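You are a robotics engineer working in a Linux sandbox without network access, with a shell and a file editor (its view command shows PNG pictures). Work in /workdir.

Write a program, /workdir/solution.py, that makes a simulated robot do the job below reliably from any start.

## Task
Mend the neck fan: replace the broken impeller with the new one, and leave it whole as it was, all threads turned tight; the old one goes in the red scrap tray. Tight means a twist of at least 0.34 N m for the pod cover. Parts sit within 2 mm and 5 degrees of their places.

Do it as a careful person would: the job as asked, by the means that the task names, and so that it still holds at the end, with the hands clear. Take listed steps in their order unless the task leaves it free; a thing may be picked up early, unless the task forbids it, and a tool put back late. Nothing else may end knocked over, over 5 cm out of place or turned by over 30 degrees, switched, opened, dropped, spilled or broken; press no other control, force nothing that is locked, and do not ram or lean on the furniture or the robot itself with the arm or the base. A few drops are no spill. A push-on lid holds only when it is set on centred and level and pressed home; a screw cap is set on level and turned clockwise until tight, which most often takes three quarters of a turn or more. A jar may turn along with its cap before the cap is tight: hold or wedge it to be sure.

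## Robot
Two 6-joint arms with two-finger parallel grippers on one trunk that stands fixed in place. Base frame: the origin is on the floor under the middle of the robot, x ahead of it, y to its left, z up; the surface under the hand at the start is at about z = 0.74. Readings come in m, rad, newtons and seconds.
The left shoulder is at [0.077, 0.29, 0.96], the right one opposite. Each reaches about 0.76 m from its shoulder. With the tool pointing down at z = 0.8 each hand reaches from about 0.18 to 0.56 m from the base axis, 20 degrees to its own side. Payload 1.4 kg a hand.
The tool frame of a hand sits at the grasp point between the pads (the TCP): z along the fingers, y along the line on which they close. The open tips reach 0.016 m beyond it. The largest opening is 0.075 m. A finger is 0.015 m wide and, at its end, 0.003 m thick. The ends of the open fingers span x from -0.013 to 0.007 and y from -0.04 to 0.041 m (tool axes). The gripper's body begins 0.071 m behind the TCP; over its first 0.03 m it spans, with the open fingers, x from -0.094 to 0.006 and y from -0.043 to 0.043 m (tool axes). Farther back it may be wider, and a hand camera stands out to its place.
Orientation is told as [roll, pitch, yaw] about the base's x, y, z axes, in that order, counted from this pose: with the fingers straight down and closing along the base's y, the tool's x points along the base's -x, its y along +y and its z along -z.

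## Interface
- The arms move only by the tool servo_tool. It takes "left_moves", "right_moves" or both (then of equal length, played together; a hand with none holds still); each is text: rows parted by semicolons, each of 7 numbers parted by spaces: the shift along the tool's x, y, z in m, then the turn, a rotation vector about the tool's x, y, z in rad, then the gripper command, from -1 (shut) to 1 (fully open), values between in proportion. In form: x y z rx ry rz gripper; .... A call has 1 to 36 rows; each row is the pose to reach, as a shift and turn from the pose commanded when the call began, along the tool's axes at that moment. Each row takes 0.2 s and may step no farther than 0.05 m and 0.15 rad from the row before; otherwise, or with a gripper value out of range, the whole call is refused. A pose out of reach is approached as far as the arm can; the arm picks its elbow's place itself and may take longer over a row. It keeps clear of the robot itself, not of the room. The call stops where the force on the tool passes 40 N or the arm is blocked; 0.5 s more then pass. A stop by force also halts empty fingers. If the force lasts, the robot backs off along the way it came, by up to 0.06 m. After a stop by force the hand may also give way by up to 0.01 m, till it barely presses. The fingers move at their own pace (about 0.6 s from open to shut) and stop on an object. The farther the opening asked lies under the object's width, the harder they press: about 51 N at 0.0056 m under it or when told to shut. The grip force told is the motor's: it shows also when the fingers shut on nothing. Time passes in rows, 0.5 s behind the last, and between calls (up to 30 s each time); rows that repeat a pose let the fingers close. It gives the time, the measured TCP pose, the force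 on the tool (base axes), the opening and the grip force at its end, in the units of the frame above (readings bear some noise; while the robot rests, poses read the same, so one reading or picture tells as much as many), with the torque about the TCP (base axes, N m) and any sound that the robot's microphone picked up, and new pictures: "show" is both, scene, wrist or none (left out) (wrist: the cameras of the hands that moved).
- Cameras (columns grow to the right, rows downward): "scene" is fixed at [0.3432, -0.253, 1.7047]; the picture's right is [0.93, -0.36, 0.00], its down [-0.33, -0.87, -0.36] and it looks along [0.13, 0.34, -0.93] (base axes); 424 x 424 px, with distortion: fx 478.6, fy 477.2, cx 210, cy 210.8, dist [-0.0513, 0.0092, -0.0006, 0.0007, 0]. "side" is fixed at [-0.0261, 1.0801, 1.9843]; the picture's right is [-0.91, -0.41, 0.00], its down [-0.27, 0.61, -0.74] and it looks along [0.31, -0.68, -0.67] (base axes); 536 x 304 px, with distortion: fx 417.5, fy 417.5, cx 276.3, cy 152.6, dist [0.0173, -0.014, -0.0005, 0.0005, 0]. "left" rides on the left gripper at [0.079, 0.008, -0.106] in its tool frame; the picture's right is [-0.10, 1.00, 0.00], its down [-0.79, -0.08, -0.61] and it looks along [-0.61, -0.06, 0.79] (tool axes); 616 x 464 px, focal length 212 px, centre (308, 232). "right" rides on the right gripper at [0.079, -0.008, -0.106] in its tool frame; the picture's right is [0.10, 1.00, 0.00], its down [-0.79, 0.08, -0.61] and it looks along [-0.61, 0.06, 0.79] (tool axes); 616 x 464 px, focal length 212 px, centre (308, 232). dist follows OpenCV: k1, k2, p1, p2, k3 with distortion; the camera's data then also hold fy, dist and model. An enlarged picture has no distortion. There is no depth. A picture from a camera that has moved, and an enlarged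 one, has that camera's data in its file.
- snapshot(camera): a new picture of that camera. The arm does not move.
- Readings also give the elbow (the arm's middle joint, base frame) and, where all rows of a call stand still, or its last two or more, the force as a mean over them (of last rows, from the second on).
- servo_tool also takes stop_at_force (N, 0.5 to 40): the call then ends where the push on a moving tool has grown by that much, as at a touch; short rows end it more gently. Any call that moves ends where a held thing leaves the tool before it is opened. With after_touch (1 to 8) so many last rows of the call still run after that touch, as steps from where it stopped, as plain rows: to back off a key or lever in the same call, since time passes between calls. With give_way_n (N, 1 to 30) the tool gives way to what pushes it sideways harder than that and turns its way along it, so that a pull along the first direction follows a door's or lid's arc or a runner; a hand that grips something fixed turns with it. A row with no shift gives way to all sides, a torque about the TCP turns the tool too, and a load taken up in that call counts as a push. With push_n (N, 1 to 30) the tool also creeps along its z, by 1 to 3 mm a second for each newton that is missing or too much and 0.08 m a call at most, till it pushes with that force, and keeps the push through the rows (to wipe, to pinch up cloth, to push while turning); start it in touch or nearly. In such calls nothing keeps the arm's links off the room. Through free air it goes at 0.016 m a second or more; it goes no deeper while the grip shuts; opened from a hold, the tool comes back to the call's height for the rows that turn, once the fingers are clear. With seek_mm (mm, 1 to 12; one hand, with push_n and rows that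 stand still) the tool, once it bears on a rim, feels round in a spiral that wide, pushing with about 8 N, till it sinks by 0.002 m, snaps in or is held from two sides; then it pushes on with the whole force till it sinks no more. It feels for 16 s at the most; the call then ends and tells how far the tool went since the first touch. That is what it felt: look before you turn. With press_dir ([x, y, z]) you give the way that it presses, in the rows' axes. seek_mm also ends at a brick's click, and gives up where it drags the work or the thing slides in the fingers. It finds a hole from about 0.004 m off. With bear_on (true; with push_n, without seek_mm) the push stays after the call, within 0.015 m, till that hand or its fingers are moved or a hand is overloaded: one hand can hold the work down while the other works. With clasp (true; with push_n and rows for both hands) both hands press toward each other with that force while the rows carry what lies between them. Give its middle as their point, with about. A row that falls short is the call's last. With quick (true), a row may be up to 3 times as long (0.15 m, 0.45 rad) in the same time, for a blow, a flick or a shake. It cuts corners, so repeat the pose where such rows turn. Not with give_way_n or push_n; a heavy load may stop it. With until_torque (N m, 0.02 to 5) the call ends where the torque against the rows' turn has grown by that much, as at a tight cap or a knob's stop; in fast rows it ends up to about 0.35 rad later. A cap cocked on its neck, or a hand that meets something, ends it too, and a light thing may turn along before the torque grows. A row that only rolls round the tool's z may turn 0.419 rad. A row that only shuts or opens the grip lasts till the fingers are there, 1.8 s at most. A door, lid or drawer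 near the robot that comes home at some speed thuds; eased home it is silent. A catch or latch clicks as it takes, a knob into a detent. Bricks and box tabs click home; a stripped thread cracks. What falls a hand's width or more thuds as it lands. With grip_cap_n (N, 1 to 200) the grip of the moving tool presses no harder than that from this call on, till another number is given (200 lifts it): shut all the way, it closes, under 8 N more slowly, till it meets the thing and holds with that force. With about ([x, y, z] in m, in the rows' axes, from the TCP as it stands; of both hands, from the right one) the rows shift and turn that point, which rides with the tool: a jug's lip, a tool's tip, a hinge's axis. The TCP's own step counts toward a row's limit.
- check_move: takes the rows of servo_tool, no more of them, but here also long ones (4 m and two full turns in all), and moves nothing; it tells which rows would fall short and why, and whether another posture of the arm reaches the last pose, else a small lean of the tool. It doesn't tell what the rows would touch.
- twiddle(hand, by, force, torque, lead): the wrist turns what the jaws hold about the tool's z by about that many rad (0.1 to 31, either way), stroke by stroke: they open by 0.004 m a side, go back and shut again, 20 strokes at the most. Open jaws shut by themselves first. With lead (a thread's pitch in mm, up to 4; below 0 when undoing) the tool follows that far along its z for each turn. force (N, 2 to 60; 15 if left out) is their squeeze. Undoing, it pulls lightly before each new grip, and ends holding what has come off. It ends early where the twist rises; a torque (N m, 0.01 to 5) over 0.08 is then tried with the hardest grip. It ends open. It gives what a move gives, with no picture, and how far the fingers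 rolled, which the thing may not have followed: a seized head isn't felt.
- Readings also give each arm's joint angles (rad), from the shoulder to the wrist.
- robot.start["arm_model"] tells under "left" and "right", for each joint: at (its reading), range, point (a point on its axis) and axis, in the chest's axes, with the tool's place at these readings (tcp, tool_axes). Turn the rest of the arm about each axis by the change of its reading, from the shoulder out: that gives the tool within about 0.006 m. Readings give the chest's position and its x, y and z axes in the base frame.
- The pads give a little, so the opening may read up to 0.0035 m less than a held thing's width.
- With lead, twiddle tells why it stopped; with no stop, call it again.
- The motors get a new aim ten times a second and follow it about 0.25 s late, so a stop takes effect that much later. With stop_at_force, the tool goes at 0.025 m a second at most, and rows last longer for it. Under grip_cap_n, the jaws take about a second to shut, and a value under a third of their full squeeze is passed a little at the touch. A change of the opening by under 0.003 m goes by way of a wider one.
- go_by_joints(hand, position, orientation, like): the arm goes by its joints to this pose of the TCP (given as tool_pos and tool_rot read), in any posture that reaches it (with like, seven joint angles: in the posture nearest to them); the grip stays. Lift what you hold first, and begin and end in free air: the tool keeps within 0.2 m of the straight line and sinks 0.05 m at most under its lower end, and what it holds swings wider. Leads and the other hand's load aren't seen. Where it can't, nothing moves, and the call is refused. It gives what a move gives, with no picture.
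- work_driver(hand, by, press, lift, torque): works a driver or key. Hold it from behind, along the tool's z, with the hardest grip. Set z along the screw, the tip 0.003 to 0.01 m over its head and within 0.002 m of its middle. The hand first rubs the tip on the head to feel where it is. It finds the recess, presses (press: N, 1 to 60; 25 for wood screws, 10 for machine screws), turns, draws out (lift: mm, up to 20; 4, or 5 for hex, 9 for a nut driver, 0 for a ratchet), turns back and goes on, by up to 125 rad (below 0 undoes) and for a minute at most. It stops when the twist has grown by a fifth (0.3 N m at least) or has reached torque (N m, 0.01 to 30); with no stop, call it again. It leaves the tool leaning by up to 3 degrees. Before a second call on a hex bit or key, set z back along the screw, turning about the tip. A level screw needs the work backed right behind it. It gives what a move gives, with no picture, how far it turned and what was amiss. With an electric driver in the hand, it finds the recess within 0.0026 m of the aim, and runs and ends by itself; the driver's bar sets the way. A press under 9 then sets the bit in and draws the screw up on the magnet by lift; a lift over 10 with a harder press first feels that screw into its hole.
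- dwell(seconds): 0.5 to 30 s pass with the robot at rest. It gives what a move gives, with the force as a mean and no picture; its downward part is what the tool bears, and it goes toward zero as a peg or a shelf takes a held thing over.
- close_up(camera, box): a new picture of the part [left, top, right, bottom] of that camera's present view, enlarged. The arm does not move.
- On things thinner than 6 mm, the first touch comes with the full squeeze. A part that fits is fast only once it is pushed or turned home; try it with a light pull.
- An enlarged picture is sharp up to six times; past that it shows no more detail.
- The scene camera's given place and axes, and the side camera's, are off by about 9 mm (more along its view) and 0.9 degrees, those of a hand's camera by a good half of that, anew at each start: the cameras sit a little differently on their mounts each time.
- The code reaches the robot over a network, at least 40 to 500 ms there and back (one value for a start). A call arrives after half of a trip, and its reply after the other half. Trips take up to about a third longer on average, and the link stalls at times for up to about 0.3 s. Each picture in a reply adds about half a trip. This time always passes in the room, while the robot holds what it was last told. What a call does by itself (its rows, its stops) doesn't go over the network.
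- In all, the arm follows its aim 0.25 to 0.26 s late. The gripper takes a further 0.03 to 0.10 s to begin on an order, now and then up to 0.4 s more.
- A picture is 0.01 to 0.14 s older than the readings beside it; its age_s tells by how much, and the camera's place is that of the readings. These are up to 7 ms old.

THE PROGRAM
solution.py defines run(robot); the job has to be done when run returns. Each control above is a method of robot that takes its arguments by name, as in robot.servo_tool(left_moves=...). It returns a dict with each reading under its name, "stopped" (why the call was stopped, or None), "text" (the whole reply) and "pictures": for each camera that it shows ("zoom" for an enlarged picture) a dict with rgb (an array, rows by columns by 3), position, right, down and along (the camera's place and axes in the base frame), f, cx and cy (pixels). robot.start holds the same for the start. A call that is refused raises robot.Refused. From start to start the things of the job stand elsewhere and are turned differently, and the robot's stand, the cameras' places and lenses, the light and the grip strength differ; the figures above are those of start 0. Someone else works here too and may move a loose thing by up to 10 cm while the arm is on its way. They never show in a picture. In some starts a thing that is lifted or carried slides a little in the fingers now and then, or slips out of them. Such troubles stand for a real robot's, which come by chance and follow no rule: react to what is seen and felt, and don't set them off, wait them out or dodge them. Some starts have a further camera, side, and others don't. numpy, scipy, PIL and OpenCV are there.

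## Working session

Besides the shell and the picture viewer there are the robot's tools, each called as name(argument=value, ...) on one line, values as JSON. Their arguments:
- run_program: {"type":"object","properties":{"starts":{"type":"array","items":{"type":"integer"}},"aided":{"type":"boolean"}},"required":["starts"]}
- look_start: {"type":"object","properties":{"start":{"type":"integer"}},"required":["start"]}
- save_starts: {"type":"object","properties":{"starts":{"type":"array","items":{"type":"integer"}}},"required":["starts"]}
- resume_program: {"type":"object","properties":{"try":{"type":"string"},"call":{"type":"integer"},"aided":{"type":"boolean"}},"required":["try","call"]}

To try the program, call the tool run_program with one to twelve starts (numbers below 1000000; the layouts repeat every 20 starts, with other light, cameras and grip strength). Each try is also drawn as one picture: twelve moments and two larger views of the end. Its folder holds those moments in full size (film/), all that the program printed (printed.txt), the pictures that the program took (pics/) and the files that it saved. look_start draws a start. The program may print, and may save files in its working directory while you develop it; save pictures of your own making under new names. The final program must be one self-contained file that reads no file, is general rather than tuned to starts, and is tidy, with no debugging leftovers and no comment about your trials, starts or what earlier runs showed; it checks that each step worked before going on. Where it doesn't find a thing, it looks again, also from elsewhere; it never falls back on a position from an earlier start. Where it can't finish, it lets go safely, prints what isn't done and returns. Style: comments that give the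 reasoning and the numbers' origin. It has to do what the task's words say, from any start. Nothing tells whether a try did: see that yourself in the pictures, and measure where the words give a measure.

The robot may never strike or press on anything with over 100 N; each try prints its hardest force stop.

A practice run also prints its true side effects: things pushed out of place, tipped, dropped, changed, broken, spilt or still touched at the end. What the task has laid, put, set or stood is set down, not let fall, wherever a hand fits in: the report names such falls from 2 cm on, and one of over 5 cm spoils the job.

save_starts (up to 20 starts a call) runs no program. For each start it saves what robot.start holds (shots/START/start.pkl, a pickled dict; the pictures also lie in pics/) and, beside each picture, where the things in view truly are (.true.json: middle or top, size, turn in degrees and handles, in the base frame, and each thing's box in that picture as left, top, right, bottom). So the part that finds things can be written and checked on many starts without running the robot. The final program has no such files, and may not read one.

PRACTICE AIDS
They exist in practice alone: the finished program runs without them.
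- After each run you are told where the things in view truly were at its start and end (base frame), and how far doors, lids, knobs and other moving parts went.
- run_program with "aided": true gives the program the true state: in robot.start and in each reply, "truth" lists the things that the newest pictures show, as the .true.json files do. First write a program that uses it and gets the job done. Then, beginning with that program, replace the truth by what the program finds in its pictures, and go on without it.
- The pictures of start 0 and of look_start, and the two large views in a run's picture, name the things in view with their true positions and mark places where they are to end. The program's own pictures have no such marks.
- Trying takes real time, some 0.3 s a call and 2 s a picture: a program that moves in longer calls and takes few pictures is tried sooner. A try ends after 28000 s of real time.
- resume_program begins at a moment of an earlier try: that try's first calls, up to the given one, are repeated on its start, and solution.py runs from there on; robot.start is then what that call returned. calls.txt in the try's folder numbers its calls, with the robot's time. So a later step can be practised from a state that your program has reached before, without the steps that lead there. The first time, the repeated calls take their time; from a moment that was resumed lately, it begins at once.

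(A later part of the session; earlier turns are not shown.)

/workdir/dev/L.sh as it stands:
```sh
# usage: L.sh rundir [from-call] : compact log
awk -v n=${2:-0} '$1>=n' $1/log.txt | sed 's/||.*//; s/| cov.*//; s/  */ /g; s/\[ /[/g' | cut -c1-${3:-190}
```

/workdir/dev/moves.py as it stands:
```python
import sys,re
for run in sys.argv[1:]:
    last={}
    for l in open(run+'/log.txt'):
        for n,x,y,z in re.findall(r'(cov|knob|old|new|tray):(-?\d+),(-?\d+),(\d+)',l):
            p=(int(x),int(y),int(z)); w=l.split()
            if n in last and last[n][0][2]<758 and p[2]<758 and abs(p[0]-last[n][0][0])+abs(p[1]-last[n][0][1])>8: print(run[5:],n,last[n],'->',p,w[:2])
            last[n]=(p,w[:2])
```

run_program(starts=[7,12,2,10], aided=true)

```text
start 7: the program ran to its end; ended at 357 s after 214 calls; force stops 0; side effects: none; picture: runs/027_start7/film.png
truly, at the start (base frame, m): new impeller middle [0.428, 0.1, 0.752], turned -150.0 degrees; pod cover middle [0.505, 0.023, 0.78], turned -90.0 degrees; broken impeller middle [0.505, 0.023, 0.768], turned -90.0 degrees; red scrap tray top [0.539, -0.163, 0.744], turned -120.0 degrees; neck fan body middle [0.572, 0.085, 0.769], turned -90.0 degrees; pink fan box middle [0.435, -0.326, 0.778], turned -91.0 degrees; red scrap tray middle [0.539, -0.163, 0.755], turned -120.0 degrees; purple fan box middle [0.435, -0.412, 0.778], turned -90.0 degrees; yellow key middle [0.413, 0.475, 0.745], turned -90.0 degrees; scent pad middle [0.553, 0.405, 0.745], turned -90.0 degrees
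truly, at the end (base frame, m): new impeller middle [0.504, 0.023, 0.768], turned -157.0 degrees; retaining knob middle [0.504, 0.023, 0.778], turned -83.0 degrees; pod cover middle [0.504, 0.023, 0.78], turned -32.0 degrees; broken impeller middle [0.538, -0.163, 0.756], turned -109.0 degrees; red scrap tray top [0.539, -0.163, 0.744], turned -120.0 degrees; pink fan box middle [0.435, -0.326, 0.778], turned -91.0 degrees; purple fan box middle [0.435, -0.412, 0.778], turned -90.0 degrees; white lead box middle [0.448, -0.491, 0.76], turned -89.0 degrees; strap eye middle [0.406, 0.585, 0.749], turned -90.0 degrees; blue cell middle [0.503, 0.473, 0.754], turned -90.0 degrees; scent pad middle [0.553, 0.405, 0.745], turned -90.0 degrees; key board middle [0.503, 0.562, 0.758], turned -90.0 degrees; red scrap tray middle [0.539, -0.163, 0.755], turned -120.0 degrees; fan carton left bottom flap middle [0.4, -0.65, 0.749], turned to 0.0 degrees (shut 90.0, open 0.0); shipping label middle [0.618, -0.44, 0.815], turned -90.0 degrees; fan carton front bottom flap middle [0.397, -0.67, 0.742], turned to 0.0 degrees (shut 90.0, open 0.0)
truly, parts that move: fan carton left bottom flap turns from 90 (shut) to 0 (open) degrees: 0 at the start, 0 to 0 on the way, 0 at the end; fan carton front bottom flap turns from 90 (shut) to 0 (open) degrees: 0 at the start, 0 to 0 on the way, 0 at the end; fan carton left wall turns from 90 (shut) to 0 (open) degrees: 2 at the start, 2 to 2 on the way, 2 at the end

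start 12: the program ran to its end; ended at 397 s after 257 calls; force stops 0; side effects: none; picture: runs/027_start12/film.png
truly, at the start (base frame, m): new impeller middle [0.392, 0.124, 0.752], turned 127.0 degrees; pod cover middle [0.505, 0.073, 0.78], turned -90.0 degrees; broken impeller middle [0.505, 0.073, 0.768], turned -90.0 degrees; red scrap tray top [0.587, -0.11, 0.744], turned -36.0 degrees; pink fan box middle [0.435, -0.276, 0.778], turned -91.0 degrees; neck fan body middle [0.572, 0.135, 0.769], turned -90.0 degrees; purple fan box middle [0.435, -0.362, 0.778], turned -90.0 degrees; red scrap tray middle [0.587, -0.11, 0.755], turned -36.0 degrees; scent pad middle [0.553, 0.455, 0.745], turned -90.0 degrees; yellow key middle [0.413, 0.525, 0.745], turned -90.0 degrees; white lead box middle [0.448, -0.441, 0.76], turned -89.0 degrees; blue cell middle [0.503, 0.523, 0.754], turned -90.0 degrees; scent cap middle [0.618, 0.455, 0.745], turned -90.0 degrees; shipping label middle [0.618, -0.39, 0.815], turned -90.0 degrees
truly, at the end (base frame, m): new impeller middle [0.504, 0.073, 0.768], turned 124.0 degrees; retaining knob middle [0.504, 0.073, 0.778], turned -89.0 degrees; pod cover middle [0.504, 0.073, 0.78], turned 53.0 degrees; broken impeller middle [0.587, -0.112, 0.756], turned -117.0 degrees; red scrap tray top [0.587, -0.11, 0.744], turned -36.0 degrees; purple fan box middle [0.435, -0.362, 0.778], turned -90.0 degrees; pink fan box middle [0.435, -0.276, 0.778], turned -91.0 degrees; white lead box middle [0.448, -0.441, 0.76], turned -89.0 degrees; yellow key middle [0.413, 0.525, 0.745], turned -90.0 degrees; fan carton left bottom flap middle [0.4, -0.6, 0.749], turned to 0.0 degrees (shut 90.0, open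 0.0); blue cell middle [0.503, 0.523, 0.754], turned -90.0 degrees; fan carton front bottom flap middle [0.397, -0.62, 0.742], turned to 0.0 degrees (shut 90.0, open 0.0); strap eye middle [0.406, 0.635, 0.749], turned -90.0 degrees; scent pad middle [0.553, 0.455, 0.745], turned -90.0 degrees; shipping label middle [0.618, -0.39, 0.815], turned -90.0 degrees; key board middle [0.503, 0.612, 0.758], turned -90.0 degrees
truly, parts that move: fan carton left bottom flap turns from 90 (shut) to 0 (open) degrees: 0 at the start, 0 to 0 on the way, 0 at the end; fan carton front bottom flap turns from 90 (shut) to 0 (open) degrees: 0 at the start, 0 to 0 on the way, 0 at the end; fan carton left wall turns from 90 (shut) to 0 (open) degrees: 2 at the start, 2 to 2 on the way, 2 at the end

start 2: the program ran to its end; ended at 350 s after 218 calls; force stops 0; side effects: none; picture: runs/027_start2/film.png
truly, at the start (base frame, m): new impeller middle [0.416, -0.053, 0.752], turned -107.0 degrees; pod cover middle [0.455, 0.023, 0.78], turned -90.0 degrees; broken impeller middle [0.455, 0.023, 0.768], turned -90.0 degrees; red scrap tray top [0.563, -0.17, 0.744], turned -73.0 degrees; pink fan box middle [0.385, -0.326, 0.778], turned -91.0 degrees; neck fan body middle [0.522, 0.085, 0.769], turned -90.0 degrees; purple fan box middle [0.385, -0.412, 0.778], turned -90.0 degrees; red scrap tray middle [0.563, -0.17, 0.755], turned -73.0 degrees; white lead box middle [0.398, -0.491, 0.76], turned -89.0 degrees; scent pad middle [0.503, 0.405, 0.745], turned -90.0 degrees; shipping label middle [0.568, -0.44, 0.815], turned -90.0 degrees; yellow key middle [0.363, 0.475, 0.745], turned -90.0 degrees
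truly, at the end (base frame, m): new impeller middle [0.454, 0.023, 0.768], turned -101.0 degrees; retaining knob middle [0.454, 0.023, 0.778], turned -78.0 degrees; pod cover middle [0.454, 0.023, 0.78], turned 70.0 degrees; broken impeller middle [0.562, -0.171, 0.756], turned -114.0 degrees; red scrap tray top [0.563, -0.17, 0.744], turned -73.0 degrees; pink fan box middle [0.385, -0.326, 0.778], turned -91.0 degrees; purple fan box middle [0.385, -0.412, 0.778], turned -90.0 degrees; yellow key middle [0.363, 0.475, 0.745], turned -90.0 degrees; white lead box middle [0.398, -0.491, 0.76], turned -89.0 degrees; white key middle [0.363, 0.53, 0.745], turned -90.0 degrees; blue cell middle [0.453, 0.473, 0.754], turned -90.0 degrees; strap eye middle [0.356, 0.585, 0.749], turned -90.0 degrees; scent pad middle [0.503, 0.405, 0.745], turned -90.0 degrees; shipping label middle [0.568, -0.44, 0.815], turned -90.0 degrees; key board middle [0.453, 0.562, 0.758], turned -90.0 degrees; fan carton left bottom flap middle [0.35, -0.65, 0.749], turned to 0.0 degrees (shut 90.0, open 0.0)
truly, parts that move: fan carton left bottom flap turns from 90 (shut) to 0 (open) degrees: 0 at the start, 0 to 0 on the way, 0 at the end; fan carton front bottom flap turns from 90 (shut) to 0 (open) degrees: 0 at the start, 0 to 0 on the way, 0 at the end; fan carton left wall turns from 90 (shut) to 0 (open) degrees: 2 at the start, 2 to 2 on the way, 2 at the end

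start 10: the program ran to its end; ended at 435 s after 250 calls; force stops 0; side effects: none; picture: runs/027_start10/film.png
truly, at the start (base frame, m): new impeller middle [0.379, -0.089, 0.752], turned 108.0 degrees; pod cover middle [0.505, -0.077, 0.78], turned -90.0 degrees; broken impeller middle [0.505, -0.077, 0.768], turned -90.0 degrees; red scrap tray top [0.47, -0.266, 0.744], turned 98.0 degrees; red scrap tray middle [0.47, -0.266, 0.755], turned 98.0 degrees; pink fan box middle [0.435, -0.426, 0.778], turned -91.0 degrees; purple fan box middle [0.435, -0.512, 0.778], turned -90.0 degrees; white lead box middle [0.448, -0.591, 0.76], turned -89.0 degrees; neck fan body middle [0.572, -0.015, 0.769], turned -90.0 degrees; shipping label middle [0.618, -0.54, 0.815], turned -90.0 degrees; yellow key middle [0.413, 0.375, 0.745], turned -90.0 degrees; label feeder middle [0.644, -0.54, 0.777], turned -90.0 degrees; scent pad middle [0.553, 0.305, 0.745], turned -90.0 degrees; blue cell middle [0.503, 0.373, 0.754], turned -90.0 degrees
truly, at the end (base frame, m): new impeller middle [0.504, -0.077, 0.768], turned 109.0 degrees; retaining knob middle [0.504, -0.077, 0.778], turned -93.0 degrees; pod cover middle [0.504, -0.077, 0.78], turned 54.0 degrees; broken impeller middle [0.47, -0.266, 0.756], turned -112.0 degrees; red scrap tray top [0.47, -0.266, 0.744], turned 98.0 degrees; pink fan box middle [0.435, -0.426, 0.778], turned -91.0 degrees; purple fan box middle [0.435, -0.512, 0.778], turned -90.0 degrees; red scrap tray middle [0.47, -0.266, 0.755], turned 98.0 degrees; blue cell middle [0.503, 0.373, 0.754], turned -90.0 degrees; white lead box middle [0.448, -0.591, 0.76], turned -89.0 degrees; scent pad middle [0.553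, 0.305, 0.745], turned -90.0 degrees; small rotor middle [0.618, 0.39, 0.751], turned -90.0 degrees; scent cap middle [0.618, 0.305, 0.745], turned -90.0 degrees; shipping label middle [0.618, -0.54, 0.815], turned -90.0 degrees; round motor middle [0.618, 0.475, 0.754], turned -90.0 degrees
```

```bash
cd /workdir; cat runs/027*/printed.txt; sh dev/L.sh runs/027_start7 117 | grep -v -e ' pod ' ; grep -H TROUBLE runs/027*/log.txt; python3 dev/moves.py runs/027*
```

```text
119 t217 locate new impeller [439.9 86.05 739.57] [65, 58, 21, 16] 0.82 0.031 
121 t219 locate new impeller [439.83 85.96 739.74] [63, 58, 23, 16] 0.82 0.0301 
121 t219 hover [0.32 -1.07 0.58]
123 t222 locate new impeller [440.07 85.79 739.3 ] [66, 58, 21, 13] 0.81 0.0299 
123 t222 hover [0.15 -0.03 0.34]
125 t224 locate new impeller [439.84 85.78 739.36] [59, 58, 17, 17] 0.78 0.0314 
125 t224 round [0.18 0.44 -0.18]
126 t226 shut 0.0394 | F [0. 0. 0.3] Mz 0.0 w 0.0394 tcp [438.87 87.06 772.85] cmd-read [-0.92 -0.85 0.63]
127 t228 carry [799. 799. 799. 799. 799. 785. 785. 785. 785. 785.]
129 t232 grasp new impeller -0.0594 [-0.16 0.05 0.35] 145 144 0.86
129 t232 depth 8.2933
130 t232 grasp new impeller 0.0877 [-0.01 0.02 -0.06] 104 106 0.86
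132 t236 grasp new impeller 0.0215 [-0.03 0.01 0. ] 141 141 0.84
132 t236 hover [0.3 1.02 -4.57]
134 t238 grasp new impeller 0.0215 [-0.05 0.02 0.03] 144 144 0.86
134 t238 hover [0.55 0.84 1.16]
136 t241 grasp new impeller 0.0091 [-0.03 0.03 0.01] 146 147 0.88
136 t241 hover [0.03 0.53 0.92]
138 t244 grasp new impeller 0.0124 [0.03 -0.01 -0.03] 146 146 0.87
138 t244 onto [-0.54 0.11 -3.77] | F [0.1 0.4 1.8] Mz 0.04 w 0.0394 tcp [518.74 7.95 804.03] cmd-read [0.45 0.08 -0.3 ]
140 t246 grasp new impeller -0.1321 [0.34 -0.04 -0.23] 110 114 0.68
140 t246 in -8.1528 | F [0. 0.7 2.4] Mz 0.02 w 0.0394 tcp [518.53 8.25 793.65] cmd-read [0.2 -0.3 -1.05]
143 t250 seat new impeller [-0.75 0.35 0.5 ] 0.449 0.8889 
143 t250 CHECKPOINT c4
143 t250 choice knob left 0.0 20.0 2.7292
145 t255 locate knob [448.04 -49.94 741.64] [86, 12] 0.92 -0.0008 
147 t257 locate knob [447.35 -50.26 741.66] [85, 13] 0.92 -0.0001 
147 t257 hover [-0.91 0.52 0.89]
149 t259 locate knob [447.94 -49.78 741.93] [83, 13] 0.91 -0.0014 
149 t259 hover [1.1 -0.19 0.68]
151 t262 locate knob [447.96 -49.62 741.61] [84, 12] 0.91 -0.0013 
151 t262 hover [0.61 -0.64 -0.64]
153 t264 locate knob [447.53 -50.22 741.89] [82, 13] 0.89 0.0001 
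153 t264 round [0.52 -0.35 1.31]
154 t266 shut 0.0117 | F [-0.8 0.9 2.4] Mz 0.03 w 0.0117 tcp [446.64 -49.01 774.32] cmd-read [-0.77 -0.11 -1.15]
155 t267 carry [777. 777. 781. 787.66 787.66 787.66 787.66 787.66 787.66]
157 t272 grasp knob -0.0159 [-0.14 -0.21 -0.09] 71 73 0.94
157 t272 depth 5.9017
158 t272 grasp knob 0.2275 [0.32 -0.05 -0.31] 70 72 0.94
160 t275 grasp knob 0.1866 [0.25 -0.05 -0.25] 54 54 0.72
160 t275 hover [0.91 2.34 -3.97]
162 t277 grasp knob 0.0811 [0.1 -0.15 -0.09] 66 65 0.88
162 t277 hover [0.11 -0.2 -0.09]
164 t280 grasp knob 0.0603 [0. -0.1 -0.01] 53 56 0.75
164 t280 onto [-0. 0.37 -3.42] | F [0.4 -0.4 2.3] Mz 0.0 w 0.0116 tcp [519.63 9.16 803.63] cmd-read [-0.17 -1.02 -0.56]
165 t282 ! heard: snap
165 t282 press 5 -1.6168 | F [-0.4 -0.1 8. ] Mz 0.02 w 0.0116 tcp [519.33 8.75 799.43] cmd-read [0. 0. 0.]
169 t287 seat knob [0.39 -0.43 -0.48] 0.1498 0.7 
169 t287 CHECKPOINT c5
169 t287 choice cover left 0.0 20.0 -3.9369
171 t292 locate cover [417.57 15.49 740.48] [36, 77] 0.81 -0.021 
173 t294 locate cover [418.09 16.07 740.54] [37, 75] 0.8 -0.0219 
173 t294 hover [0.51 -0.32 -2.04]
175 t296 locate cover [417.6 15.31 740.48] [38, 76] 0.81 -0.0219 
175 t296 hover [-0.69 -0.39 0.41]
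177 t298 locate cover [416.87 14.45 740.28] [39, 75] 0.81 -0.0227 
177 t298 round [0.92 0.24 0.35]
178 t301 shut 0.0583 | F [-0.4 0.8 1.6] Mz 0.01 w 0.0583 tcp [415.16 16.93 766.66] cmd-read [-0.78 0.67 0.29]
179 t302 carry [777. 781. 787.66 795.52 795.52 795.52 795.52 795.52 795.52]
181 t306 grasp cover -0.2607 [-0.31 0.09 0.47] 107 106 0.76
181 t306 depth 15.4966
182 t306 grasp cover 0.0337 [0.07 0.01 -0.07] 59 60 0.75
184 t309 grasp cover -0.01 [0.12 -0.02 -0.06] 110 111 0.79
184 t309 hover [-0.5 0.38 -3.05]
186 t312 grasp cover 0.0334 [0.04 -0.01 -0.04] 114 114 0.81
186 t312 hover [-0.05 0.17 0.24]
188 t316 on neck [-0.72 0.3 0.58] 0.179 | F [-5.5 3.2 3.1] Mz 0.0 w 0.0583 tcp [517.57 8.04 795.59] cmd-read [0. 0. 0.]
189 t317 tw 10 0.12
190 t318 tw 20 0.09
191 t319 tw 30 0.14
192 t321 tw 40 0.09
193 t322 tw 50 0.08
194 t323 tw 60 0.03
195 t324 tw 70 0.12
198 t330 locate cover [519.01 6.12 769.36] [40, 77] 0.84 -0.0146 
200 t333 shut 0.0585 | F [-6.1 4.1 0.6] Mz -0.01 w 0.0585 tcp [514.55 6.08 794.38] cmd-read [0.1 -0.08 -0.22]
201 t334 tw 80 0.14
202 t336 tw 90 0.36
203 t337 tw 93 0.36
204 t338 tw 96 0.44
205 t339 tw 99 0.43
206 t340 tw 102 0.63
207 t341 tw 105 0.9
210 t344 locate cover [516.57 7.56 770. ] [38, 79] 0.84 -0.0151 
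210 t344 cover seat [-4.1 -0.6 0.92]
210 t344 CHECKPOINT c6
213 t353 tray 0.9163 [0.55 -0.18] 60.0 
213 t353 tan 1664.4814
213 t353 CHECKPOINT c7
027_start10 new ((379, -89, 752), ['122', 't227']) -> (399, -165, 752) ['124', 't232']
```

View /workdir/runs/027_start10/film.png

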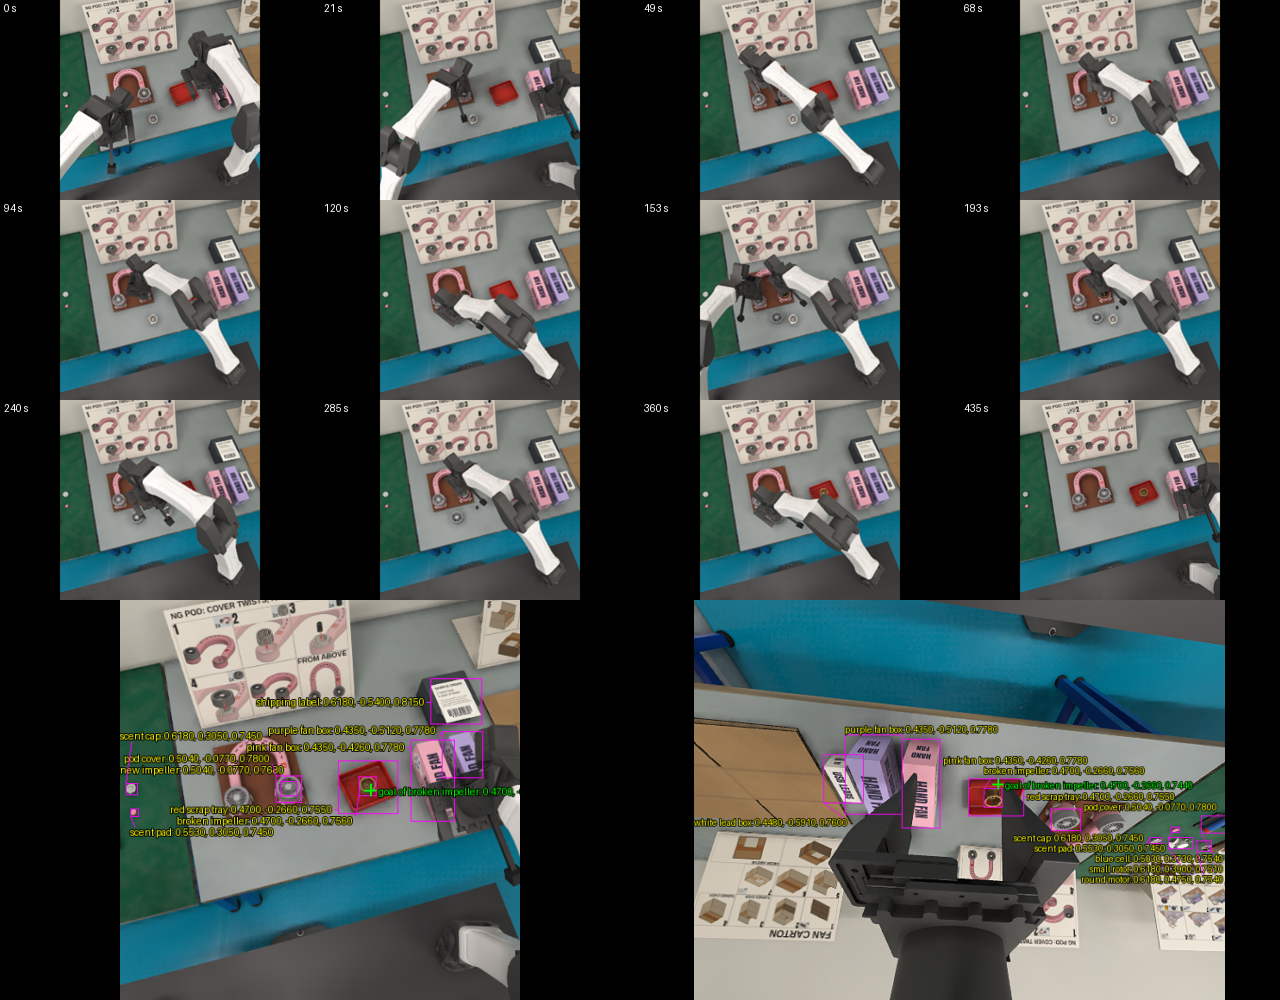

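```bash
cd /workdir; rm -rf old/src_v3; cp -r src old/src_v3; cat > dev/sum.sh <<'E'
# usage: sum.sh runprefix : one line a run
for d in runs/$1*; do echo "$d: $(tail -1 $d/log.txt | cut -c1-40) | hover $(grep -c ' hover' $d/log.txt) onto $(grep -c ' onto' $d/log.txt) | tw $(grep ' tw ' $d/log.txt | tail -1 | cut -d' ' -f4-) | $(grep 'cover seat' $d/log.txt | tail -1 | cut -d' ' -f5-) | $(tr '\n' ';' < $d/printed.txt | cut -c1-300)"; done
grep -H -e '^[0-9]* t[0-9]* !' runs/$1*/log.txt | grep -v -e 'heard: pop$' -e 'heard: snap$' | cut -c1-220
python3 dev/moves.py runs/$1*
E
sh dev/sum.sh 027; df -h /workdir | tail -1; du -sh runs
```

```text
runs/027_start10: 246 t427 CHECKPOINT c7 | hover 30 onto 2 | tw 100 0.68 | [-2.28 -2.41  1.23] | 
runs/027_start12: 256 t393 CHECKPOINT c7 | hover 36 onto 3 | tw 101 1.13 | [-4.39 -0.81  1.  ] | 
runs/027_start2: 217 t346 CHECKPOINT c7 | hover 24 onto 2 | tw 101 1.07 | [-4.45 -0.09  0.89] | 
runs/027_start7: 213 t353 CHECKPOINT c7 | hover 22 onto 2 | tw 105 0.9 | [-4.1  -0.6   0.92] | 
027_start10 new ((379, -89, 752), ['122', 't227']) -> (399, -165, 752) ['124', 't232']
/dev/vda        252G  3.6G   78G   5% /
2.1G	runs
```

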